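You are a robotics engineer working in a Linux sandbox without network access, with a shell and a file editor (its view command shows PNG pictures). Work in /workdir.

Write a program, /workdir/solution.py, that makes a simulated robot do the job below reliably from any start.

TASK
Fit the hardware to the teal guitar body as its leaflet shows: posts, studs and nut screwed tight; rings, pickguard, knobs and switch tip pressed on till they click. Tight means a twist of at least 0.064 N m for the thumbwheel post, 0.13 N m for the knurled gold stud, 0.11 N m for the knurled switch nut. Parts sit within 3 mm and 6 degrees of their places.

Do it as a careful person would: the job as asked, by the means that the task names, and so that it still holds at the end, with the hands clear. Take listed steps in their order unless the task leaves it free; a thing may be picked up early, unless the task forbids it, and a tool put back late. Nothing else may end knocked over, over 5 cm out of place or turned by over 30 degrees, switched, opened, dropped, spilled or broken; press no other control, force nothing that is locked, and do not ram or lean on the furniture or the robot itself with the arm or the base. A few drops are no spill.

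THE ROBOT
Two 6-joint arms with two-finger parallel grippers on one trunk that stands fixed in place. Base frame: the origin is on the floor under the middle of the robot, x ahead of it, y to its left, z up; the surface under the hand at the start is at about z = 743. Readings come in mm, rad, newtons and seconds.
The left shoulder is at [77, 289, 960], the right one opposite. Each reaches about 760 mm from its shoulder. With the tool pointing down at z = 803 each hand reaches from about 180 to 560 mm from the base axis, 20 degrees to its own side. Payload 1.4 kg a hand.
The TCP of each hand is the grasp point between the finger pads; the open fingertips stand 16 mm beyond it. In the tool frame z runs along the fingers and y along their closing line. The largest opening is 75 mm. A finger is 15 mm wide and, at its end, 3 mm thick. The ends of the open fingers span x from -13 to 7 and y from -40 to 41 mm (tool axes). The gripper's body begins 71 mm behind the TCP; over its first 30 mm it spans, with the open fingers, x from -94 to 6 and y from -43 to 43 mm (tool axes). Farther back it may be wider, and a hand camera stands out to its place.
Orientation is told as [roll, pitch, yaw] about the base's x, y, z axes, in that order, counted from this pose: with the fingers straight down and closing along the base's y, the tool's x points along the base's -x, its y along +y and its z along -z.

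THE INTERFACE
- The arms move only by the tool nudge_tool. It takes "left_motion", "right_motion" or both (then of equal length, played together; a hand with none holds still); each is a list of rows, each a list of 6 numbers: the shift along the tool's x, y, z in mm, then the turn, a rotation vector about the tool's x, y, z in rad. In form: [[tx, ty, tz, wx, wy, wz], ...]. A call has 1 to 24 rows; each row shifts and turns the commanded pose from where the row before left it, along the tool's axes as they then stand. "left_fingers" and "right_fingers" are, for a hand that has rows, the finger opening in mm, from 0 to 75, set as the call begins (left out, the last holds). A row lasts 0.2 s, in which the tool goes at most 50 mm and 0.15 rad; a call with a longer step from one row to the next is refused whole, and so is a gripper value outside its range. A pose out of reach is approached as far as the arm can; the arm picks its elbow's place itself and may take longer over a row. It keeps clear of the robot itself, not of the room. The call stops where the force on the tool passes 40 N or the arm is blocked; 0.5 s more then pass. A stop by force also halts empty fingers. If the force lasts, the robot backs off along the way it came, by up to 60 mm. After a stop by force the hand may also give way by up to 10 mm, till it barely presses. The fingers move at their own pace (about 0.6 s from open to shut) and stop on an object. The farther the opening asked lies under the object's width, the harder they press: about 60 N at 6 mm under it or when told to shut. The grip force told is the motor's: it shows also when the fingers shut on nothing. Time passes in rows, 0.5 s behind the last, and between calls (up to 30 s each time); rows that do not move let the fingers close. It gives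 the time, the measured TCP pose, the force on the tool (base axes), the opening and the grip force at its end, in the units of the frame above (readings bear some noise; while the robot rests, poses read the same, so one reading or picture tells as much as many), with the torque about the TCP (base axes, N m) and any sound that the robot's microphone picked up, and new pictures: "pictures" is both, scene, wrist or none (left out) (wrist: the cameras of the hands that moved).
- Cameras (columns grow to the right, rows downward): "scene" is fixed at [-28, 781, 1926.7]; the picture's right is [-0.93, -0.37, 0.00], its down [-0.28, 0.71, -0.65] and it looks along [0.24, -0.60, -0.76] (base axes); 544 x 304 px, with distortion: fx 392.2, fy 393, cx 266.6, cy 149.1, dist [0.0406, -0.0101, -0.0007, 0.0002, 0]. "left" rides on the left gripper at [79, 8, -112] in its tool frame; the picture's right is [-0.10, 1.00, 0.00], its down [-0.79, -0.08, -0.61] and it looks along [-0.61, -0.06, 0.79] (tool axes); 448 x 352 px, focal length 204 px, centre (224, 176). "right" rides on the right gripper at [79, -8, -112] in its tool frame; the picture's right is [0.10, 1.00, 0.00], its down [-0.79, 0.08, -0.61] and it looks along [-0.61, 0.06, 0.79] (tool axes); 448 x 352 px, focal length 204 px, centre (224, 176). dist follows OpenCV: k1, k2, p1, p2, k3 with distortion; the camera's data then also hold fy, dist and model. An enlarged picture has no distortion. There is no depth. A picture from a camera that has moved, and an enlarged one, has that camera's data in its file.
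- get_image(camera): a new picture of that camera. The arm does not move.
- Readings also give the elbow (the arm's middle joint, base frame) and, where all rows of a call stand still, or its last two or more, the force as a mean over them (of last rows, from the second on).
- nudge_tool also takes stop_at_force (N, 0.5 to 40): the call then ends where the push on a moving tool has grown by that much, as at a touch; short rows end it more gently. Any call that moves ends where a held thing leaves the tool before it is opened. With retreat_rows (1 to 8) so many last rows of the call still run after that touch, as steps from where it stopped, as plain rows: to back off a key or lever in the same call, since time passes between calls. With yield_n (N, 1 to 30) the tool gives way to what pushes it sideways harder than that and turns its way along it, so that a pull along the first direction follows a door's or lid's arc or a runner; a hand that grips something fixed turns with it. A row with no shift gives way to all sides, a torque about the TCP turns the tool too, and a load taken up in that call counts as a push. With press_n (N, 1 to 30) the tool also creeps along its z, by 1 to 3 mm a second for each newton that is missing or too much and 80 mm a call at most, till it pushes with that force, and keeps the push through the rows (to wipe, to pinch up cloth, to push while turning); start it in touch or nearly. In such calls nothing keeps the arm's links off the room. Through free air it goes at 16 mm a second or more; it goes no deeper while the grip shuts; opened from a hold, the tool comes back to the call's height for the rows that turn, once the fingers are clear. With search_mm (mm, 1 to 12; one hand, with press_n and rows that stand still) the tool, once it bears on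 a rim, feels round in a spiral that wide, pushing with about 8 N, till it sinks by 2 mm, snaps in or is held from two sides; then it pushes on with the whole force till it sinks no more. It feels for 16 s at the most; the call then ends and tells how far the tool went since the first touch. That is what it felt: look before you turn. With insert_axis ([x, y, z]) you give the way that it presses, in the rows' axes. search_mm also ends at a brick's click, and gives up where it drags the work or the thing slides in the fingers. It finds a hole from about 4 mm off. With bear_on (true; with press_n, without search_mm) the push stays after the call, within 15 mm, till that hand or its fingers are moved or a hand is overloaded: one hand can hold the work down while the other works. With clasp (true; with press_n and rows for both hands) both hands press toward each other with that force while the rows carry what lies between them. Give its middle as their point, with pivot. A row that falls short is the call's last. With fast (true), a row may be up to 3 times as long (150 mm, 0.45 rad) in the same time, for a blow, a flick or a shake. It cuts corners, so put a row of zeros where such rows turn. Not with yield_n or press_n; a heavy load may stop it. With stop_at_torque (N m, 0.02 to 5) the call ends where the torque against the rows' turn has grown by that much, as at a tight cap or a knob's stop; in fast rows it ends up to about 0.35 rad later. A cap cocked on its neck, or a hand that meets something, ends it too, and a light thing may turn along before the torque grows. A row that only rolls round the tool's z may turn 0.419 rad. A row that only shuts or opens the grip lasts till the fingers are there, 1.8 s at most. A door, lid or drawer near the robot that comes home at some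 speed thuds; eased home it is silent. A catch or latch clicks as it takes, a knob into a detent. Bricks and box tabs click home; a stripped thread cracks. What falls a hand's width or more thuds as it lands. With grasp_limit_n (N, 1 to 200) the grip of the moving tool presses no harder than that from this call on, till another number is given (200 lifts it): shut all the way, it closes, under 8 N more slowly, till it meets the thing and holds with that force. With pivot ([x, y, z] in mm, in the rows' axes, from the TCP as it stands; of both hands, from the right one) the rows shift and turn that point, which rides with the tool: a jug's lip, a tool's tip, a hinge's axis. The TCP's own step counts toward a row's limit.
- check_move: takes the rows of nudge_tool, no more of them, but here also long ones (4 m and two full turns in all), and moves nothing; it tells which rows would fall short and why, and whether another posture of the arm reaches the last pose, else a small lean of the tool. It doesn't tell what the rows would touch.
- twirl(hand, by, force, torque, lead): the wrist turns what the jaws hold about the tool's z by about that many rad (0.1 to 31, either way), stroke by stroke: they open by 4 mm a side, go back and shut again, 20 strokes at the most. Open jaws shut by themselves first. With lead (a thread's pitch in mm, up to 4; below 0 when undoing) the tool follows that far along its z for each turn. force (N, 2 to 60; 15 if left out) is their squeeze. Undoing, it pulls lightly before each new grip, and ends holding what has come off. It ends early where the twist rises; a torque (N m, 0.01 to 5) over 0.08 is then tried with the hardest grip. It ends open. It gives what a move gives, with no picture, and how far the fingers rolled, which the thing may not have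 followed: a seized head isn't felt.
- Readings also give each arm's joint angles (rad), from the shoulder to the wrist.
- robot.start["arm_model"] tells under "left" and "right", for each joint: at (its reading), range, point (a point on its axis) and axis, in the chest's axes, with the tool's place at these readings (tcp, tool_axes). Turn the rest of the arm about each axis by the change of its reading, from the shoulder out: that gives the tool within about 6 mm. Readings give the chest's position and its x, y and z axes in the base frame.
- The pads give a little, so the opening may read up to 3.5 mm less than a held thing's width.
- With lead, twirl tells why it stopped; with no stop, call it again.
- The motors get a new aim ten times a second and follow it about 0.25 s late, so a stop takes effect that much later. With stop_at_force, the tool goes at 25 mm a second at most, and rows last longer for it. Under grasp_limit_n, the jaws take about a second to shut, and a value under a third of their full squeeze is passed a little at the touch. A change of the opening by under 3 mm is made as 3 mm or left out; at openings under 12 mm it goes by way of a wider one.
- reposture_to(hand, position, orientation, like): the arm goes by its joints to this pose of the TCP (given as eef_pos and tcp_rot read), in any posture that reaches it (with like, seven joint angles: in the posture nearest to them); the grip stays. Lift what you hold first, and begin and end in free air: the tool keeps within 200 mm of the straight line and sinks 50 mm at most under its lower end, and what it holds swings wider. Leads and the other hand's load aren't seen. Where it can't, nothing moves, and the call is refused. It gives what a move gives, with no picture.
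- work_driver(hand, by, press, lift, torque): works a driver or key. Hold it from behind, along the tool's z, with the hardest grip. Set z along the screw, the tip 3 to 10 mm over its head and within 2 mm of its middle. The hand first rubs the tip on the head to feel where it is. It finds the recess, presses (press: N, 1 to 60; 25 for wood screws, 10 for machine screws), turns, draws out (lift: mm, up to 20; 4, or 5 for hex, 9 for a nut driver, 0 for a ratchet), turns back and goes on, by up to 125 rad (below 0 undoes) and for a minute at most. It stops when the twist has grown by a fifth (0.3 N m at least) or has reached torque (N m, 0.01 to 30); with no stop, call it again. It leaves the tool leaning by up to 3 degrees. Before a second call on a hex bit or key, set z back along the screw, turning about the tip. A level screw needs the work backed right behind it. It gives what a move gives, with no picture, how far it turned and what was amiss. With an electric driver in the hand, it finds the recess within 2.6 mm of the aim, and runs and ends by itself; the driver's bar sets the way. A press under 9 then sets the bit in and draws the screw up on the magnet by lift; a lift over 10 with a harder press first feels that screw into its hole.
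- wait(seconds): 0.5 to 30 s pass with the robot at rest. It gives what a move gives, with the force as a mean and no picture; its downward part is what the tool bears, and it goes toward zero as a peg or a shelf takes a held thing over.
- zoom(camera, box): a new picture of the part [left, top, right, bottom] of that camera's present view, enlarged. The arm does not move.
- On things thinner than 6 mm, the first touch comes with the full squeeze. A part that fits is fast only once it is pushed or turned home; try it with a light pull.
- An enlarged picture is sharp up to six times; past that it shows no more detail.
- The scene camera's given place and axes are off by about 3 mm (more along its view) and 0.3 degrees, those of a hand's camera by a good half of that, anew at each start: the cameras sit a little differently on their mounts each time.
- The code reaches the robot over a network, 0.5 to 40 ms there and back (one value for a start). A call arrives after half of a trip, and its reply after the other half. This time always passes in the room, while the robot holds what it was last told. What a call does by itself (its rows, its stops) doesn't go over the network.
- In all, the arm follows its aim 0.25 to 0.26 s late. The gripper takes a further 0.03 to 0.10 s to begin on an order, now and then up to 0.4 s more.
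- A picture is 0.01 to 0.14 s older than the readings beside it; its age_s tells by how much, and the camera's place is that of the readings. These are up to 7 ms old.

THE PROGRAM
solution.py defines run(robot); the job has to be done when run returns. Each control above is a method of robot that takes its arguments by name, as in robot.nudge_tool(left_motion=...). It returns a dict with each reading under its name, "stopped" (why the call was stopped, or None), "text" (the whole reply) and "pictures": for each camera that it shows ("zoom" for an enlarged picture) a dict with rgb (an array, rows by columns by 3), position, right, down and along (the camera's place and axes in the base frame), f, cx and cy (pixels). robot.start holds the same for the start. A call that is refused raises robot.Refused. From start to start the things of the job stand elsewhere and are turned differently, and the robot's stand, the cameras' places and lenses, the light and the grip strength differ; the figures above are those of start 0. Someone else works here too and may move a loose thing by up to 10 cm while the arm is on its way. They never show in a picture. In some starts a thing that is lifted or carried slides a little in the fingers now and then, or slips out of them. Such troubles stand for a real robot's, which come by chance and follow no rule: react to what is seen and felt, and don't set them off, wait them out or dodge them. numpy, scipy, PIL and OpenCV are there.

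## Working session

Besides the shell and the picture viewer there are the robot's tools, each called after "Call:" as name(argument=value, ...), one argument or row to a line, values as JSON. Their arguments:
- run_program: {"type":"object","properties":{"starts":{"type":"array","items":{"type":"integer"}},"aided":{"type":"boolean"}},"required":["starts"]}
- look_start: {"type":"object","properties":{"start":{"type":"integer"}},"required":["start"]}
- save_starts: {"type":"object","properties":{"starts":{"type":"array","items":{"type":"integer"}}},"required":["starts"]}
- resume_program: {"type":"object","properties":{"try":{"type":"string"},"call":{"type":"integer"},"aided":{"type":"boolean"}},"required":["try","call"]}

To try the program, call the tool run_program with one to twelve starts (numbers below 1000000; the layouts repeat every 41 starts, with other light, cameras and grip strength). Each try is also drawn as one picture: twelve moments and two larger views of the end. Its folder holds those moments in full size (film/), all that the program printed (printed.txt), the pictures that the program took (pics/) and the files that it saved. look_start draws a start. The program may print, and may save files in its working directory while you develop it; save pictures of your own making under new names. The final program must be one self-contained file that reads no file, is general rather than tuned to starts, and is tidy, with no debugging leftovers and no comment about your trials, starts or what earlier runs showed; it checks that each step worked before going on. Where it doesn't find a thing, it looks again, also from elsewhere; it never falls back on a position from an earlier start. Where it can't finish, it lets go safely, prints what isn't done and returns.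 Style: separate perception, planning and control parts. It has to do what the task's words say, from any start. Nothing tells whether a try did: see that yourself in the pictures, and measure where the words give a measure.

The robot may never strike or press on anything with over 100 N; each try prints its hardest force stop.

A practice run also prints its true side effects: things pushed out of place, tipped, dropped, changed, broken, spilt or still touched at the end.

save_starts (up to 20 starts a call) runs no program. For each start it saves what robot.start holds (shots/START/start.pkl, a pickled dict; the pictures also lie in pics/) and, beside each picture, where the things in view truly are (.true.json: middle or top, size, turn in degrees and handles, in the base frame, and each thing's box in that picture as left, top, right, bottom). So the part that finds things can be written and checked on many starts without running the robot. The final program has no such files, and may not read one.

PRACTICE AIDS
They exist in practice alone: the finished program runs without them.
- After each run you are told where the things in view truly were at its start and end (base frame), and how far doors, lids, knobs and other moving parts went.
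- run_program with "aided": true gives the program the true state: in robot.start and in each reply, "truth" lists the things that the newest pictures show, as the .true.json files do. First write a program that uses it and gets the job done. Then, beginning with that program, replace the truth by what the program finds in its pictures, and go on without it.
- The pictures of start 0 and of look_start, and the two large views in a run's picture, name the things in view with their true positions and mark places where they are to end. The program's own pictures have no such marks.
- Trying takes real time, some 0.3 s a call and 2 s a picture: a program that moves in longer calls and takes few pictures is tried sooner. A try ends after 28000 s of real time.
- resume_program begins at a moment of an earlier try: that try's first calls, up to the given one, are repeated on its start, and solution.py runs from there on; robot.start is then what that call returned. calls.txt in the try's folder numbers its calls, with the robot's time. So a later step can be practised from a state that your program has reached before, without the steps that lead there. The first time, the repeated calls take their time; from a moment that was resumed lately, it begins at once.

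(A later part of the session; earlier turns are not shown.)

```bash
cd /workdir; ls; wc -l src/*; cat src/80_skills.py | head -c 30000
```

```text
dev
mont.py
pics
runs
shots
solution.py
src
src_bak1
src_bak_ctx10
src_bak_ctx5
src_bak_ctx6
src_bak_ctx7
src_bak_ctx8
src_bak_ctx9
start0
v
    22 src/00_head.py
   253 src/10_geometry.py
    67 src/15_kinematics.py
   244 src/20_models.py
   249 src/30_fitting.py
    84 src/35_colours.py
   173 src/37_parts.py
   252 src/40_bench.py
    93 src/45_closeup.py
   443 src/50_planning.py
   235 src/60_arm.py
   146 src/70_survey.py
   348 src/80_skills.py
   240 src/90_job.py
  2849 total
# =====================================================================================================
# CONTROL 3: taking, placing, pressing and screwing
# =====================================================================================================

WRIST_DRAG = 0.2     # N m that the wrist's friction may add to the torque that it tells
PAD_GIVE = 2.0       # mm by which the opening reads less than what is held
PRESSES = (16, 23, 29, 33)
RUB_RADIUS, RUB_TURNS = 3.5, 3
SWEEP_WEIGHTS = np.diag([0.6, 0.6, 0.8, 20, 20, 15])


class Hand:
    """What one arm can do with one part."""

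    def __init__(self, robot, arm, part):
        self.robot, self.arm, self.bench, self.part, self.kind = robot, arm, robot.bench, part, part.kind

    # ---- taking and letting go

    def depth(self, grasp):
        """How far the fingers reach below the part's top in a grasp."""
        return self.part.corners[:, 2].max() - apply(self.part.pose @ grasp, FINGERTIP)[:, 2].min()

    def above(self, grasp, height):
        return within_reach(self.arm, self.part.pose @ grasp, height)

    def rise(self, height, speed=8):
        self.arm.glide(within_reach(self.arm, self.arm.tool, height), speed)

    def lift(self, height):
        """Raise the held part, unless it turns out to be fast on the body."""
        arm, start = self.arm, self.arm.tool
        self.rise(height, 5)
        say(' lifted', height, arm.tool[2, 3] - start[2, 3], arm.force)  #D
        if arm.force[2] < -9 or (arm.force[2] < -5 and arm.tool[2, 3] < start[2, 3] + height - 7):
            arm.glide(start, 4, free=False)
            self.part.fast = True
            raise Trouble(f"the {self.kind.name} does not come free")

    def sight(self, reach):
        """Look at the loose part; where the trunk may hide it, go by the last look if this one fails."""
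        try:
            sight_part(self.arm, self.bench, self.part, reach, 0.6 if blind(self.arm.tool) else 0.45)
        except Lost:
            if not blind(self.arm.tool):
                raise

    def approach(self, grasp, width):
        """Look at the part from over a grasp, with the fingers out of the way if there is room for that."""
        arm, pose = self.arm, self.above(grasp, self.depth(grasp) + 36)
        roomy = self.bench.relief(self.part).clearance(apply(pose, finger_points(75)), 24) > 0
        if not roomy:
            arm.play([arm.aim], width + 2 * PICK_GAP)
        try:
            self.robot.travel(arm, pose, 75 if roomy else None)
            self.sight(18)
        except Trouble:
            self.part.misses.append(grasp)
            raise

    def straddle(self, grasp, opening):
        """Lower the open fingers round the part."""
        arm = self.arm
        for height, tolerances in ((self.depth(grasp) + 6, (2, 2, 4)), (0, (1.3, 1.3, 0.8))):
            weights = np.diag(1 / np.r_[tolerances, 0.04, 0.04, 0.03 if self.kind.folds else 0.1])
            arm.glide(self.above(grasp, height + 1), 7, opening=opening if height else None)
            for _ in range(3):
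                arm.settle(self.above(grasp, height), PAD, weights, 5)
                self.sight(5)
                say(' take', height, arm.miss(self.above(grasp, height), PAD)[:3], arm.force)  #D
                miss = length(weights @ arm.miss(self.above(grasp, height), PAD))
                if miss < 1.4:
                    break
            if miss > np.clip(1.25 * self.depth(grasp) - 1.5, 4, 6):
                raise Trouble(f"the fingers do not get round the {self.kind.name}")

    def shut(self, narrowest, widest):
        """Shut the fingers; tell whether they hold something of about the right width."""
        arm = self.arm
        arm.play([arm.aim], 0)
        say(' closed', arm.opening, narrowest, widest, arm.force)  #D
        arm.width = arm.opening + PAD_GIVE
        return narrowest < arm.width < widest

    def seize(self, grasp, width):
        arm = self.arm
        thin = self.depth(grasp) < 4
        self.part.misses.append(grasp)
        self.straddle(inverse(self.part.pose) @ self.above(grasp, 2 * thin), width + 2 * PICK_GAP)
        if thin:
            arm.push(self.above(grasp, 0), PAD, 4)
        if not self.shut(0.45 * width + 1, width + 6):
            raise Lost(f"the fingers missed the {self.kind.name}")
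        self.part.misses, self.part.snags = [], []
        arm.held, arm.grip = self.part, inverse(arm.tool) @ self.part.pose
        arm.grip = shift(-Y * apply(arm.grip @ grasp, PAD)[1]) @ arm.grip

    def take(self, grasp, width):
        self.seize(grasp, width)
        self.lift(16)
        sight_grip(self.arm, 1.0)

    def let_go(self):
        """Open the fingers and draw them up along their pads, so that neither scoops the part up."""
        arm = self.arm
        self.part.pose, arm.held = arm.tool @ arm.grip, None
        gap = finger_room(shift(Z) @ arm.tool, arm.width, self.bench.beside(self.part))
        clear = within_reach(arm, arm.tool @ shift(-35 * Y * arm.tool[2, 1]), 35)
        arm.glide(clear, 8, opening=arm.width + 2 * max(gap, RELEASE_GAP), fingers_first=True)

    def fall(self):
        """How the held part's foot shifts, per rad, when the shoulder alone lowers it."""
        arm = self.arm
        return jacobian_at(arm.base, arm.angles, origin(arm.tool @ arm.grip))[:3] @ SHOULDER

    def lower(self, depth):
        self.arm.step(SHOULDER * depth / -self.fall()[2], False, 4)

    def put_down(self, target):
        arm = self.arm
        target = handiest(arm, target, self.bench.relief(self.part), fitting=False)
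        self.robot.travel(arm, within_reach(arm, target @ inverse(arm.grip), 20))
        sight_grip(arm, 1.0)
        arm.glide(within_reach(arm, target @ inverse(arm.grip), 7), 6)
        self.lower(17)
        say(' down', six(inverse(target) @ arm.tool @ arm.grip), (arm.aim - arm.links) * 1e3, arm.lead_at(arm.motors)[1] * 1e3)  #D
        arm.relax()
        self.let_go()
        self.sight(10)

    def plan_drag(self):
        cost, start, way = best_drag(self.bench, self.arm, self.part)
        if np.isinf(cost):
            raise Trouble(f"the hands have no way to move the {self.kind.name}")
        return start, way

    def draw_nearer(self):
        """Slide a part that cannot well be gripped where it lies along the table with the shut fingertips; tell which way."""
        arm, part = self.arm, self.part
        self.approach(self.plan_drag()[0], 0)
        start, way = self.plan_drag()
        arm.play([arm.aim], 0)
        self.robot.travel(arm, self.above(start, self.depth(start) + 14))
        self.sight(8)
        arm.glide(self.above(start, 0), 5)
        low = self.above(start, -11)
        arm.follow(np.vstack([arm.line(arm.tool, low, 3), arm.line(low, shift(way) @ low, 5)]), free=False)
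        keep('drag', arm.picture_of(part.corners, 40), kind=self.kind.name, pose=shift(way * .7) @ part.pose)  #D
        part.pose = shift(0.7 * way) @ part.pose
        part.misses.clear()
        self.rise(40)
        return way

    # ---- fitting; a seat is the fitted part's pose in the body's frame

    def offset(self, seat):
        """The part's pose in its seat's frame."""
        return inverse(self.bench.body @ seat) @ (self.part.pose if self.arm.held is None else self.arm.tool @ self.arm.grip)

    def look(self, seat, loose=1.0):
        """Measure the part's offset from its seat."""
        arm, bench, part = self.arm, self.bench, self.part
        if arm.held is None:
            sight_seated(arm, bench, part, seat, loose)
        else:
            picture = sight_grip(arm, min(loose / 2, 1), bench.around(part, origin(arm.tool)))
            sight_body(arm, bench, origin(seat), loose, [picture], part.solids)
        say(' at', six(self.offset(seat)), 'F', arm.force, 'open', arm.opening)  #D
        return self.offset(seat)

    def over(self, seat, height):
        """The tool's pose with the held part so high over its seat."""
        return self.bench.body @ seat @ shift(Z * height) @ inverse(self.arm.grip)

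    def bring(self, seat):
        """Carry the part over its seat; return the seat, turned as suits the hand."""
        body = self.bench.body
        seat = inverse(body) @ handiest(self.arm, body @ seat, self.bench.relief(self.part), fitting=True)
        self.robot.travel(self.arm, within_reach(self.arm, self.over(seat, self.kind.entries[0]), 12))
        self.look(seat, 4)
        return seat

    def aim(self, seat, level, height=2.6):
        """Hold the part so high over a level that the shoulder alone would lower it onto its seat's axis there."""
        arm, kind = self.arm, self.kind
        tolerance = 0.35 if kind in HUMBUCKERS else 1.5 if level > 20 else 0.5
        drift = self.fall() / -self.fall()[2]
        weights = np.diag([1 / tolerance, 1 / tolerance, 1.4 / height, 40, 40, 0.8 * kind.shape.radius / tolerance if kind.folds else 4])
        weights[:2, 2] = drift[:2] / tolerance
        for _ in range(3):
            pose = shift(-drift * height) @ self.over(seat, level)
            if length(weights @ arm.miss(pose, origin(arm.grip))) < 1.25:
                break
            arm.settle(pose, origin(arm.grip), weights, 6)
            if self.is_past(seat, level):
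                break

    def rub(self, seat, level, force):
        """Lead the held part round in a spiral while it bears lightly on a level, for it to drop in."""
        arm, shares = self.arm, np.linspace(0, 1, 23)[1:]
        radii = RUB_RADIUS * np.interp(shares, (0, 0.8, 1), (0.2, 1, 0.1))
        spiral = [shift(apply(turn(Z * 2 * np.pi * RUB_TURNS * share), X * radius)) for share, radius in zip(shares, radii)]
        path = arm.through(spiral @ self.over(seat, min(level, self.offset(seat)[2, 3]) - 2.5))
        arm.follow(path + give(arm.base, arm.angles, origin(arm.tool @ arm.grip), force), free=False)

    def is_past(self, seat, level):
        """Whether the held part has got by a level over its seat."""
        place = origin(self.look(seat))
        way = level - self.kind.rest
        return place[2] < level - min(4 if self.kind.clicks else 1.8, way / 2) and length(place[:2]) < (5 if way > 3 else 1.5)

    def enter(self, seat, level):
        """Lower the held part past a level over its seat at which it meets the body."""
        arm = self.arm
        for _ in range(5):
            arm.glide(self.over(seat, level + 3.5), 5)
            self.look(seat)
            self.aim(seat, level)
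            self.lower(arm.tool[2, 3] - self.over(seat, level - 7)[2, 3])
            for rubs in range(3):
                if rubs:
                    self.rub(seat, level, 2.5 * (rubs - 1))
                if self.is_past(seat, level):
                    return
                say(' MISSED')  #D
            arm.relax(2)
            self.lift(6)
        raise Trouble(f"the {self.kind.name} does not go in")

    def press(self, seat, force):
        """Push the held part down and ease off again; tell how high over its seat it is then."""
        arm = self.arm
        with suppress(Stopped):
            arm.push(self.over(seat, self.offset(seat)[2, 3]), origin(arm.grip), force)
        say(' pressed', force, arm.force, arm.sounds, six(inverse(self.bench.body @ seat) @ arm.tool @ arm.grip))  #D
        arm.relax(4)
        return self.look(seat)[2, 3]

    def insert(self, seat):
        """Lead the held part down to where it rests in its seat; one that clicks is pressed home."""
        arm, kind = self.arm, self.kind
        arm.sounds.clear()
        for level in kind.entries:
            self.enter(seat, level)
        arm.glide(self.over(seat, kind.rest), 4, free=False)
        self.look(seat)
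        for force in (4, 7, 10):
            if self.press(seat, force) < kind.rest + 2.5:
                break
        if self.offset(seat)[2, 3] > kind.caught and not arm.clicked:
            raise Trouble(f"the {kind.name} sticks on its way down")
        for force in PRESSES:
            if kind.clicks and not arm.clicked:
                self.press(seat, force)
        if kind.clicks and not arm.clicked:
            raise Trouble(f"the {kind.name} does not click")

    # ---- screwing

    def stroke(self, sweep, start, end, sink=0.0, pace=0.14, **options):
        """Turn the hand about the part's axis, from one yaw to another."""
        shares = np.linspace(0, 1, int(abs(end - start) / pace) + 2)[1:]
        self.arm.follow(self.arm.through([sweep.pose(start + share * (end - start), -share * sink) for share in shares]), **options)

    def holds_against(self, sweep, torque):
        """Twist the gripped part a little farther; tell whether it stands the torque."""
        for yaw in sweep.yaw - np.arange(1, 11) * 0.025:
            self.stroke(sweep, yaw, yaw, rest=0, free=False)
            say('  twist', (self.arm.aim - self.arm.motors)[5] * 1e3, sweep.yaw, self.arm.moment, self.arm.force)  #D
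            if self.arm.moment[2] > torque:
                return True
        return False

    def take_hold(self, sweep):
        """Shut the fingers on the part at the beginning of a sweep, unless they would catch something else."""
        arm = self.arm
        if arm.settle(sweep.pose(sweep.first), PAD, SWEEP_WEIGHTS, 5) > 2:
            return False
        if self.shut(sweep.width - 2.5, sweep.width + 1.5):
            return True
        arm.play([arm.aim], sweep.opening)
        return False

    def turn_once(self, sweep):
        """Turn the gripped part through a sweep; tell whether it stood the torque from the start."""
        torque = self.kind.torque + WRIST_DRAG
        try:
            self.stroke(sweep, sweep.first, sweep.last, 0.8, rest=0, free=False, stop_at_torque=torque)
        except Stopped:
            say('  stopped', sweep.yaw, sweep.first, sweep.last)  #D
            return sweep.first - sweep.yaw < 0.35 and self.holds_against(sweep, torque)
        return False

    def reach_round(self, seat, sweep):
        """Lower the open fingers round a part in its thread, at the beginning of a sweep."""
        arm = self.arm
        self.robot.travel(arm, sweep.pose(sweep.first, 22), sweep.opening + 10)
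        sweep.rise = max(sweep.rise, 0.7 * self.look(seat, 4)[2, 3])
        for height in (9, 0.5):
            arm.glide(sweep.pose(sweep.first, height), 6, opening=sweep.opening)
            arm.settle(sweep.pose(sweep.first, height), PAD, SWEEP_WEIGHTS, 5)
            self.look(seat)

    def take_bearings(self, seat):
        """Between strokes, undo the drift that many rows add up to, and look at the part."""
        self.arm.synchronise()
        self.look(seat)

    def swing_back(self, sweep):
        self.stroke(sweep, sweep.yaw, sweep.first, pace=0.28, opening=sweep.opening, fingers_first=True, fast=True)

    def slacken(self, seat, sweep):
        """Turn the part back by a few strokes."""
        sweep.first, sweep.last = sweep.last, sweep.first
        self.reach_round(seat, sweep)
        for _ in range(3):
            if self.take_hold(sweep):
                self.stroke(sweep, sweep.first, sweep.last, rest=0, free=False)
                self.swing_back(sweep)
        self.rise(20)

    def screw(self, seat, sweep):
        """Turn the part in, stroke by stroke, till a fresh grip cannot turn it or it sinks under a sweep that is high."""
        arm, lowest = self.arm, sweep.rise
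        self.reach_round(seat, sweep)
        turned, unseen, holds, slips = 0.0, 0.0, 0, 0
        while turned < 70 and slips < 5:
            sweep.rise = max(lowest, 0.7 * self.offset(seat)[2, 3])
            if lowest and self.offset(seat)[2, 3] < lowest - 1.2:
                return self.rise(20)
            if not self.take_hold(sweep):
                slips += 1
                self.take_bearings(seat)
                continue
            if self.turn_once(sweep):
                holds += 1
                arm.relax()
                if self.look(seat)[2, 3] < 1.6 or holds == 3:
                    arm.grip = inverse(arm.tool) @ self.part.pose
                    return self.let_go()
            angle = max(sweep.first - sweep.yaw, 0.3)
            turned, unseen, slips = turned + angle, unseen + angle, 0
            say(' stroke', turned, sweep.first, sweep.last, sweep.opening, arm.moment, arm.force, arm.opening)  #D
            self.swing_back(sweep)
            if unseen > 3.5:
                unseen = 0.0
                self.take_bearings(seat)
        raise Trouble(f"the {self.kind.name} does not get tight")
```

```bash
cd /workdir; cat src/90_job.py | head -c 30000
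```

```text
# =====================================================================================================
# THE JOB: the leaflet's steps, each checked and, if need be, tried again
# =====================================================================================================

ATTEMPTS = 10
MISHAPS = Trouble, ValueError, cv2.error    # a fit to a poor picture may also break down in its arithmetic


def lies_on(upper, lower):
    """Whether a loose part rests on another."""
    if upper is lower or upper.pose is None or upper.seat is not None or upper.fast or upper.middle[2] < lower.middle[2] - 2:
        return False
    outlines = [cv2.convexHull(np.float32(part.corners[:, :2])) for part in (upper, lower)]
    return cv2.intersectConvexConvex(*outlines)[0] > 25 and (lean(upper.pose) > lean(lower.pose) + 0.1
                                                             or upper.middle[2] > lower.middle[2] + 2)


class Fitter:
    def __init__(self, robot):
        self.robot = Robot(robot)
        self.surveyor = Surveyor(self.robot)
        self.done, self.in_hand = 0, None

    @property
    def bench(self):
        return self.robot.bench

    def work(self):
        self.surveyor.calibrate()
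        self.surveyor.look_over()
        for kind, seat in STEPS:
            self.do_step(kind, seat)
            self.done += 1

    def do_step(self, kind, seat):
        if kind is STUD and not self.clamped:    # both studs go in before one is turned, to keep the tailpiece in place
            self.persist(self.set_in, STUD, dict(STEPS)[STUD])
        height = self.persist(self.fit_part, kind, seat)
        if kind is STUD and height > 0.6:
            self.bed_tailpiece()

    def persist(self, action, kind, seat):
        """Do something with a part of a kind and a seat; after trouble, look again and try anew."""
        failures = {part: 0 for part in self.bench.parts if part.kind is kind and part.seat is None}
        for attempt in range(ATTEMPTS):
            part = min(failures, key=lambda each: self.reluctance(each, seat) + 1000 * (failures[each] // 3))
            try:
                if attempt and kind is STUD:
                    self.check_tailpiece()
                return action(part, seat)
            except MISHAPS as trouble:
                print(f"Trying again: {trouble}.")
                say('TROUBLE', trouble, [(f.name, f.lineno) for f in __import__('traceback').extract_tb(trouble.__traceback__)][1:])  #D
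                failures[part] += 1
                self.recover()
        raise Trouble(f"a {kind.name} could not be fitted")

    def distance(self, part, seat):
        return length((part.middle - origin(self.bench.body @ seat))[:2])

    def reluctance(self, part, seat):
        """Of parts that are alike, the one that is in the seat already comes first, then one that lies free and near."""
        if part.pose is None:
            return 900
        for kind, other in STEPS:
            if kind is part.kind and self.distance(part, other) < 12:
                return -np.inf if other is seat else np.inf
        return self.distance(part, seat) + 400 * any(lies_on(other, part) for other in self.bench.parts)

    def in_seat(self, part, seat, highest):
        """Whether a part is on its seat's axis, upright, and not higher over it than it may be."""
        offset, kind = inverse(self.bench.body @ seat) @ part.pose, part.kind
        askew = abs(wrap(heading(offset), 2 * np.pi / kind.folds)) * kind.shape.radius if kind.folds else 0
        return length(offset[:2, 3]) + askew < part.leeway and -5 < offset[2, 3] < highest and lean(offset) < 0.1

    def looks_seated(self, part, seat):
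        """Whether a first look, or else both of two more from other sides, show a part in its seat."""
        def agrees(roll):
            Hand(self.robot, self.surveyor.face(part.middle, 230, roll), part).look(seat, 4)
            return self.in_seat(part, seat, part.kind.caught)

        return agrees(0) or (agrees(1.2) and agrees(-1.2))

    def set_in(self, part, seat):
        """Put a part into its seat, unless it is there already; one that clicks is pressed home."""
        kind, self.in_hand = part.kind, part
        if part.pose is None:
            self.surveyor.look_for(part)
        seated = self.distance(part, seat) < 20 and self.looks_seated(part, seat)
        part.fast = part.fast and self.distance(part, seat) < 8
        if not part.fast and (kind.clicks or kind in HUMBUCKERS or not seated):
            hand = self.fetch(part, seat)
            turned = hand.bring(seat)
            try:
                hand.insert(turned)
            finally:
                part.fast = kind.clicks and hand.arm.clicked
            hand.let_go()
            hand.look(turned, 3)
        if not self.in_seat(part, seat, kind.caught if kind.torque else part.leeway):
            raise Trouble(f"the {kind.name} is not in its seat")

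    def tighten(self, part, seat):
        """A stud that still stands high is first turned with the fingers over the tailpiece, where they have more room."""
        self.in_hand, part.fast = part, True
        for rise in (5, 0) if part.kind is STUD and not self.in_seat(part, seat, 4.5) else (0,):
            sweep = best_sweep(self.robot.arms, rise, self.bench, part, seat)
            hand = Hand(self.robot, sweep.arm, part)
            say('sweep', sweep.arm.side, rise, sweep.tilt, sweep.ahead, sweep.first - sweep.last)  #D
            hand.screw(seat, sweep)
        hand.look(seat, 3)
        if not self.in_seat(part, seat, part.leeway):
            raise Trouble(f"the {part.kind.name} is not screwed home")

    def fit_part(self, part, seat):
        """Put a part into its seat and make it fast; tell how high over the seat it seems to be."""
        self.set_in(part, seat)
        if part.kind is STUD:
            self.check_tailpiece()
        if part.kind.torque:
            self.tighten(part, seat)
        height = (inverse(self.bench.body @ seat) @ part.pose)[2, 3]
        self.bench.set_seat(part, seat)
        return height

    @property
    def clamped(self):
        return any(part.kind is STUD and part.fast for part in self.bench.parts)

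    def reopen(self, kind):
        """Take the fitted parts of a kind as not yet done; tell their seats."""
        fitted = {part: part.seat for part in self.bench.parts if part.kind is kind and part.seat is not None}
        for part in fitted:
            self.bench.set_seat(part, None)
        return list(fitted.values())

    def check_tailpiece(self):
        """Till a stud clamps it, the tailpiece lies on two low bushings and is easily knocked off them."""
        if not self.clamped:
            self.reopen(TAILPIECE)
            self.persist(self.fit_part, TAILPIECE, dict(STEPS)[TAILPIECE])

    def bed_tailpiece(self):
        """A stud that is tight too high clamps the tailpiece on top of its bushings: ease the studs and jog it down."""
        seats = self.reopen(STUD)
        for seat in seats:
            self.persist(self.slacken, STUD, seat)
        self.persist(self.jog, TAILPIECE, *self.reopen(TAILPIECE))
        for seat in seats:
            self.persist(self.fit_part, STUD, seat)

    def slacken(self, part, seat):
        self.in_hand, sweep = part, best_sweep(self.robot.arms, 0, self.bench, part, seat)
        Hand(self.robot, sweep.arm, part).slacken(seat, sweep)

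    def jog(self, part, seat):
        move = self.approach(part, seat)
        if move is not None:
            hand = Hand(self.robot, move.arm, part)
            hand.seize(move.grasp, move.width)
            turned = seat @ turn(Z * np.pi * round(heading(hand.look(seat, 3)) / np.pi))
            hand.rub(turned, part.kind.entries[0], 2.5)
            hand.press(turned, 7)
            hand.let_go()
        self.bench.set_seat(part, seat)

    def fetch(self, part, seat):
        """Get a part into a hand that can fit it or, with no seat given, only out of the way."""
        for other in self.bench.parts:
            if seat is not None and lies_on(other, part):
                self.fetch(other, None)
        for _ in range(7):
            move = self.approach(part, seat)
            if move is None:
                self.draw_nearer(part)
                continue
            hand = Hand(self.robot, move.arm, part)
            hand.take(move.grasp, move.width)
            if not move.last:
                hand.put_down(move.target)
            if move.last or seat is None:
                return hand
        raise Trouble(f"the {part.kind.name} does not get to its place")

    def draw_nearer(self, part):
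        before = part.middle
        way = Hand(self.robot, nearest_of(self.robot.arms, before), part).draw_nearer()
        self.surveyor.look_for(part)
        part.snags = part.snags + [unit(way)] if (part.middle - before) @ unit(way) < 2.5 else []

    def approach(self, part, seat):
        """Plan a part's next move and go there, till what is seen from close by bears the plan out."""
        self.in_hand, before = part, None
        for _ in range(3):
            move = next_move(self.bench, self.robot.arms, part, None if seat is None else self.bench.body @ seat)
            if move is None or (before is not None and move.like(before)):
                break
            Hand(self.robot, move.arm, part).approach(move.grasp, move.width)
            before = move
        return move

    def free_hands(self):
        """Put down or let go of whatever is held, and lift the hands clear."""
        for arm in self.robot.arms:
            hand = arm.held and Hand(self.robot, arm, arm.held)
            if hand and not hand.part.fast and not arm.empty:
                with suppress(Trouble):
                    arm.relax(3)
                    hand.lift(35)
                    hand.put_down(spare_place(self.bench, arm))
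            with suppress(Trouble):
                if arm.held:
                    hand.let_go()
                elif arm.tool[2, 3] < BODY_LEVEL + 60:
                    arm.relax(3, opening=arm.opening + 8)
                    arm.glide(within_reach(arm, arm.tool, 40), 8)

    def recover(self):
        self.free_hands()
        with suppress(*MISHAPS):
            self.surveyor.look_at_body()
            self.surveyor.check_on(self.in_hand)

    def stand_clear(self):
        self.free_hands()
        for arm in self.robot.arms:
            with suppress(Trouble):
                self.robot.park(arm)


def run(robot):
    fitter = Fitter(robot)
    try:
        fitter.work()
        print("All the hardware is fitted.")
    except MISHAPS as trouble:
        print(f"Stopping: {trouble}.")
        print("Not done:", ", ".join(kind.name for kind, _ in STEPS[fitter.done:]))
    finally:
        fitter.stand_clear()
```

```bash
cd /workdir; cat src/20_models.py | head -c 30000
```

```text
# =====================================================================================================
# THE THINGS: each part has its origin in the middle of its foot and its z up, as it is fitted
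# =====================================================================================================

GREEN, CREAM, GOLD, AMBER, BLACK, STEEL, TEAL = range(7)

# The body's frame: on its top, in the middle pickup cavity; x toward the neck.
POST_HOLES = [(-102, 37), (-102, -37)]
STUD_HOLES = [(-150, 41), (-150, -41)]
CAVITIES = [(-56, 0), (0, 0), (56, 0)]
GUARD_PINS = [(-6, -71), (66, -71)]
TONE_POTS = [(-126, -80), (-174, -98)]
VOLUME_POTS = [(-74, -98), (-120, -126)]
SWITCH = (116, 84)
BINDING = 3.3    # the width of the cream strip along the rim
BODY_RIM = [(161.0, 29.6), (151.5, 32.7), (144.0, 36.4), (142.5, 45.9), (151.7, 57.1), (165.5, 64.6), (171.3, 75.4),
            (169.7, 93.6), (156.1, 108.9), (129.6, 119.2), (100.2, 121.4), (79.0, 116.5), (55.6, 105.9), (31.5, 97.8),
            (10.6, 97.7), (-17.5, 107.4), (-50.9, 130.8), (-82.6, 145.5), (-117.8, 150.0), (-156.1, 142.3),
            (-191.1, 119.8), (-214.4, 86.9), (-228.1, 42.7), (-231.0, 0.0), (-228.3, -43.3), (-216.9, -83.8),
            (-194.6, -119.4), (-164.7, -141.5), (-125.0, -151.9), (-89.3, -149.1), (-57.9, -136.5), (-27.9, -114.0),
            (-4.4, -101.8), (17.6, -99.1), (40.0, -103.1), (59.2, -111.4), (77.9, -118.4), (100.1, -120.7),
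            (119.3, -114.9), (128.9, -98.8), (125.5, -82.5), (112.9, -66.7), (108.2, -55.2), (116.7, -40.6),
            (135.1, -33.6), (152.1, -32.9), (160.1, -30.2)]


def body_rim():
    along = np.r_[0, np.cumsum(np.linalg.norm(np.diff(BODY_RIM, axis=0), axis=1))]
    return CubicSpline(along, BODY_RIM)(np.linspace(0, along[-1], 500))


def body_shape():
    rim = body_rim()
    s = Shape(1.5).mark(rim, 0, closed=False, brighter=1)
    s.mark((rim + BINDING * unit(np.gradient(rim, axis=0) @ [[0, 1], [-1, 0]]))[::2], 0, closed=False, brighter=-1)
    s.mark(np.array([(160, 27.4), (88.1, 27.4), (88.1, -27.4), (160, -27.4)]), 0, closed=False)
    for place in CAVITIES:
        s.mark(oblong(37.9, 69.9, 2.1, *place), 0)
    for place in POST_HOLES:
        s.mark(circle(6.1, *place), 0.4).mark(circle(3.15, *place), 0.4)
    for place in STUD_HOLES:
        s.lathe([(5.95, 0), (5.95, 3.05)], None, *place).mark(circle(3.9, *place), 3.05)
    for place in GUARD_PINS:
        s.lathe([(5.05, 0), (5.05, 6.0)], None, *place)
        s.lathe([(1.95, 6.0), (1.95, 11.0), (1.0, 12.0)], None, *place)
    for place in TONE_POTS + VOLUME_POTS:
        s.loft(circle(6.6, *place, 6, np.pi / 6), [(0, 0), (0, 3.0)])
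        s.lathe([(2.9, 3.0), (2.9, 12.9), (2.0, 14.0)], None, *place)
    s.lathe([(5.96, 0), (5.96, 8.2), (5.0, 10.1)], None, *SWITCH)
    return s.lathe([(2.0, 10.1), (2.0, 27.1), (1.0, 28.1)], None, *SWITCH)


def post_shape():
    s = Shape().lathe([(1.95, 0), (2.95, 1.05), (2.95, 9.0)]).lathe([(8.58, 9.0), (8.58, 17.0)])
    return s.lathe([(2.0, 17.0), (2.0, 28.8), (1.0, 30.0)]).paint(circle(5, sides=12), 17, STEEL)


def stud_shape():
    s = Shape().lathe([(2.5, 0), (3.45, 0.95), (3.45, 16.0)], GOLD)
    s.lathe([(9.62, 16.0), (9.62, 24.0), (6.2, 25.2), (1, 26.0)], GOLD)
    return s.paint(circle(4, sides=12), 26, GOLD)


def knob_shape(colour):
    s = Shape().lathe([(12.5, 0), (12.5, 13.9), (10.95, 15.45)], colour).mark(circle(7.1), 15.7)
    return s.paint(circle(9, sides=12), 15.45, colour).paint(circle(4, sides=8), 15.7, STEEL)


def washer_shape(radius, bore, height, colour):
    s = Shape(bore=bore).lathe([(radius, 0), (radius, height)]).mark(circle(bore), height).mark(circle(bore), 0, -1)
    return s.paint(circle((radius + bore) / 2, sides=16), height, colour)


def nut_shape():
    return washer_shape(9.62, 6.45, 7.05, STEEL)


def plate_shape():
    return washer_shape(17, 6.36, 3.0, CREAM)


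def tip_shape():
    """Its glossy shoulder mirrors what is behind it, so that its outline there is not to be trusted."""
    s = Shape().lathe([(5.22, 0), (5.22, 14.7), (4.65, 16.9), (2.95, 18.5)], CREAM)
    s.edges = s.edges[(s.edges[:, 2] < 14.6) | (s.edges[:, 2] > 18.2)]
    return s.paint(circle(1, sides=4), 18.5, CREAM)


def tailpiece_shape():
    s = Shape().loft(oblong(17.2, 60.0, 2), [(0, 0), (0, 12.4), (1.3, 13.7), (2.4, 14.0)], GOLD)
    for y in (-41, 41):
        s.lathe([(11, 0), (11, 6.8)], None, 0, y).mark(circle(6.6, 0, y), 6.8).paint(circle(9, 0, y, 6), 6.8, GOLD)
    return s.paint([(0, y) for y in range(-24, 25, 6)], 14.0, GOLD)


def bridge_shape():
    s = Shape().loft(oblong(14.1, 88.1, 6.9), [(0, 0), (0, 9.0)])
    for y in (-37, 37):
        s.mark(circle(2.65, 0, y, 24), 9.0).paint(circle(5, 0, y, 6), 9.0, STEEL)
    for y in 5.2 * np.arange(-5, 6, 2):
        s.loft(oblong(7.7, 8.6, y=y), [(0, 9.0), (0, 9.3)]).block(oblong(3, 8.6, y=y), 9.0, 11.5).paint((0, y), 12, GOLD)
    return s


def humbucker_shape(colour):
    s = Shape(1.5).loft(oblong(36.9, 68.9, 3.0), [(0, 0), (0, 2.0)]).paint(circle(13, sides=12) * [1, 2], 0, GOLD, -Z)
    if colour == STEEL:
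        s.loft(oblong(36.9, 68.85, 2.6), [(0, 3.2), (0, 20.5), (0.3, 21.5), (1.0, 22.2), (2.1, 22.5)], STEEL)
    else:
        s.loft(oblong(35.0, 67.0, 6.0), [(0, 2.0), (0, 20.0)], BLACK)
        for x in (-9.5, 9.5):
            s.loft(oblong(18.16, 69.1, 8.2, x), [(0, 20.0), (0, 22.6)])
    for x in (-9.4, 9.4):
        for k in range(-5, 6, 2):
            s.mark(circle(2.46, x, k * 5.08, 12), 23)
        s.paint([(x, k * 5.08) for k in range(-4, 5, 2)] * 2, 22.6, colour)
    return s


def ring_shape():
    s = Shape(1.5).loft(oblong(46.15, 90.1, 3.1), [(0, 0), (0, 8.0)], solid=False)
    s.loft(oblong(38.3, 70.25, 2.0)[::-1], [(0, 0), (0, 8.0)], solid=False)
    for sign in (-1, 1):
        s.block(oblong(4, 86, x=21 * sign), 0, 8.0).block(oblong(42, 10, y=40 * sign), 0, 8.0)
        s.paint([(21 * sign, y) for y in range(-30, 31, 12)] + [(x, 40 * sign) for x in (-10, 0, 10)], 8.0, CREAM)
    return s


def pickguard_shape():
    rim = np.array([(-59.97, -15.97), (-57.25, -18.66), (-34.76, -22.26), (44.15, -14.19), (47.04, -11.46),
                    (60.13, 8.33), (56.92, 18.42), (53.84, 20.48), (-55.86, 20.19), (-58.34, 17.09)])
    s = Shape(1.5).mark(rim, 2.7).block(rim, 0, 2.7)
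    for x in (-36, 36):
        s.mark(circle(2.35, x, 0, 24), 2.7)
    return s.paint([(x, y) for x in range(-48, 50, 19) for y in (-8, 12)], 2.7, CREAM)


def rack_shape():
    s = Shape(2).loft(oblong(200, 64), [(0, 0), (0, 5.5)])
    for x in (-60.5, -0.5, 58, 82):
        s.loft(oblong(6, 44, x=x), [(0, 5.5), (0, 13.5)])
    return s


def finger_solids(sign):
    levels = [(16.3, -4.8, 5, 1.8), (10, -11.5, 5, 3.1), (-12, -37, 5.8, 6.9), (-38, -72, 6.5, 18), (-56, -78, 7, 22)]
    rings = [[(x, y * sign, z) for x in (back, front) for y in (0, thick)] for z, back, front, thick in levels]
    return [Solid(sum(rings[:3], [])), Solid(sum(rings[2:], []))]


FINGERS = {sign: finger_solids(sign) for sign in (-1, 1)}
PALM = Solid([(x, y, z) for x in (-94, 8) for y in (-46, 46) for z in (-101, -54)])


def hand_solids(tool, opening):
    return [s.moved(tool @ shift(0, sign * opening / 2, 0)) for sign in FINGERS for s in FINGERS[sign]] + [PALM.moved(tool)]


def fingers_shape(opening):
    """The outline of both fingers as the hand's own camera sees it."""
    outline = np.array([(6.5, 18.2, -38), (5.8, 7.85, -11.64), (5.2, 4.8, 7), (5.2, 3.9, 12.5), (5.2, 0.66, 16.3),
                        (-4.35, 0.22, 16.3), (-16.76, 0.22, 2.65), (-23, 0.66, 0), (-37, 1.98, -12)])
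    s = Shape(0.7)
    for sign in (-1, 1):
        points = (outline + Y * opening / 2) * [1, sign, 1]
        s.lines(points[:-1], points[1:], -Z, -Z, 1)
    return s


def camera_mount(sign):
    mount = shift(79.1, 7.8 * sign, -112.2)
    right, along = unit([-0.0975 * sign, 0.9952, 0]), unit([-0.609, -0.05966 * sign, 0.791])
    mount[:3, :3] = np.column_stack([right, np.cross(along, right), along])
    return mount


BODY = body_shape()
BODY_SLAB = Solid([(x, y, z) for x in (-220, 160) for y in (-100, 100) for z in (-40, -0.8)])
BODY_HEIGHT = 45.0     # of its top over the table
BODY_LEVEL = 785.0     # of its top, roughly
RACK = rack_shape()    # it bears the pickguard and stands beyond the body's neck
RACK_PLACE = (323, 117, -BODY_HEIGHT)


class Kind:
    """A kind of part, how it can lie and be held, and how it is made fast.

    folds: its rotational symmetry, 0 if round. grips: (x, y, yaw of the hand, width between the fingers);
    pinches: makeshift grips, only for moving it about. floor: the lowest the fingers may reach on it.
    entries: the heights over its seat at which it has to find its way into or over something.
    rest: the height at which it stays till it is pressed or screwed. torque (N m) is for screwed parts.
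    lying: the turns about its y with which it can rest on a table, the handiest first.
    hooks: the places by which it is drawn along.
    """

    def __init__(self, name, shape, folds, grips, floor, entries, rest=0.0, clicks=False, torque=0.0,
                 pinches=(), lying=(), hooks=((0, 0),)):
        self.name, self.shape, self.folds, self.grips, self.floor = name, shape, folds, grips, floor
        self.entries, self.rest, self.clicks, self.torque = entries, rest, clicks, torque
        self.caught = max(rest + 2.5, entries[-1] - 1.8 if torque else 0)    # a thread may catch as soon as it is in
        self.pinches = list(pinches) or [(-0.16 * grips[0][3], *grips[0][1:])] * (not folds)
        self.lying, self.hooks = np.radians(lying), np.c_[hooks, np.full(len(hooks), shape.middle[2])]
        self.colours = sorted(set(shape.patches[:, 6].astype(int)))


def across(width, *places, askew=(0,)):
    return [(0, y, np.pi / 2 + yaw, width) for y in places for yaw in askew]


def around(width):
    return [(0, 0, 0, width)]


def guard_grips(*askew):
    return [(x, 0.6 + 0.052 * x, 0.052 + way + yaw, 38.9 - 0.104 * x + 16 * abs(yaw))
            for x in (0, -19, 19) for way in (0, np.pi) for yaw in askew]


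POST = Kind("thumbwheel post", post_shape(), 0, around(17.2), 10.0, [9.0], 3.0, torque=0.064, lying=[90, 118, 58])
STUD = Kind("gold stud", stud_shape(), 0, around(19.2), 19.0, [12.2], 6.0, torque=0.13, lying=[90, 70, 180])
NUT = Kind("switch nut", nut_shape(), 0, around(19.2), 1.5, [25.2, 7.1], 5.0, torque=0.11, lying=[90])
TAILPIECE = Kind("tailpiece", tailpiece_shape(), 2, across(17.2, 0, -14, 14), 1.5, [3.1], lying=[90, 180],
                 pinches=across(22, -41, 41, askew=(-0.25, 0, 0.25)) + across(24, -20, 20, askew=(-0.4, 0.4)),
                 hooks=[(0, -22), (0, 22)])
BRIDGE = Kind("bridge", bridge_shape(), 2, across(14.1, 0, -16, 16), 1.8, [13.0], lying=[90, 180],
              pinches=across(14.1, -34, 34) + across(21, -32, 32, askew=(-0.4, 0.4)), hooks=[(0, -18), (0, 18)])
HUMBUCKERS = [Kind(f"{name} humbucker", humbucker_shape(colour), 2, across(37, 0, -14, 14) + around(69), 13.5, [12.0],
                   lying=[90, 180]) for name, colour in (("black", BLACK), ("silver", STEEL), ("cream", CREAM))]
RING = Kind("pickup ring", ring_shape(), 2, across(46.1, 0, -12, 12), 1.8, [11.1], 1.25, clicks=True,
            pinches=across(46.1, -30, 30) + [(0, 40 * side, 0, 10) for side in (-1, 1)]
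            + [(21 * side, y, np.pi / 2, 4) for side in (-1, 1) for y in (-18, 0)],
            hooks=[(0, -40), (0, 40), (-21, 0), (21, 0)])
PICKGUARD = Kind("pickguard", pickguard_shape(), 1, guard_grips(0), -3.2, [6.0], 1.25, clicks=True,
                 pinches=guard_grips(-0.35, 0.35), hooks=[(-30, 0), (30, 0)])
TONE_KNOB, VOLUME_KNOB = (Kind(f"{name} knob", knob_shape(colour), 0, around(25), 3.0, [11.0], 1.25, clicks=True,
                               lying=[90, 180]) for name, colour in (("black", BLACK), ("amber", AMBER)))
PLATE = Kind("switch plate", plate_shape(), 0, around(34), 0.0, [28.2, 9.5])
TIP = Kind("switch tip", tip_shape(), 0, around(10.5), 4.0, [12.0], 4.5, clicks=True, lying=[90])

# The leaflet's steps: what goes where, as the seated part's pose in the body's frame.
STEPS = [(kind, shift(*place, height)) for kind, places, height in [
    (POST, POST_HOLES, -8.6), (TAILPIECE, [np.mean(STUD_HOLES, 0)], 0), (STUD, STUD_HOLES, -9.2),
    (BRIDGE, [np.mean(POST_HOLES, 0)], 8.4), *[(kind, [place], -12) for kind, place in zip(HUMBUCKERS, CAVITIES)],
    (RING, CAVITIES, 0), (PICKGUARD, [np.mean(GUARD_PINS, 0)], 6), (TONE_KNOB, TONE_POTS, 3),
    (VOLUME_KNOB, VOLUME_POTS, 3), (PLATE, [SWITCH], 0), (NUT, [SWITCH], 3), (TIP, [SWITCH], 16)] for place in places]
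```

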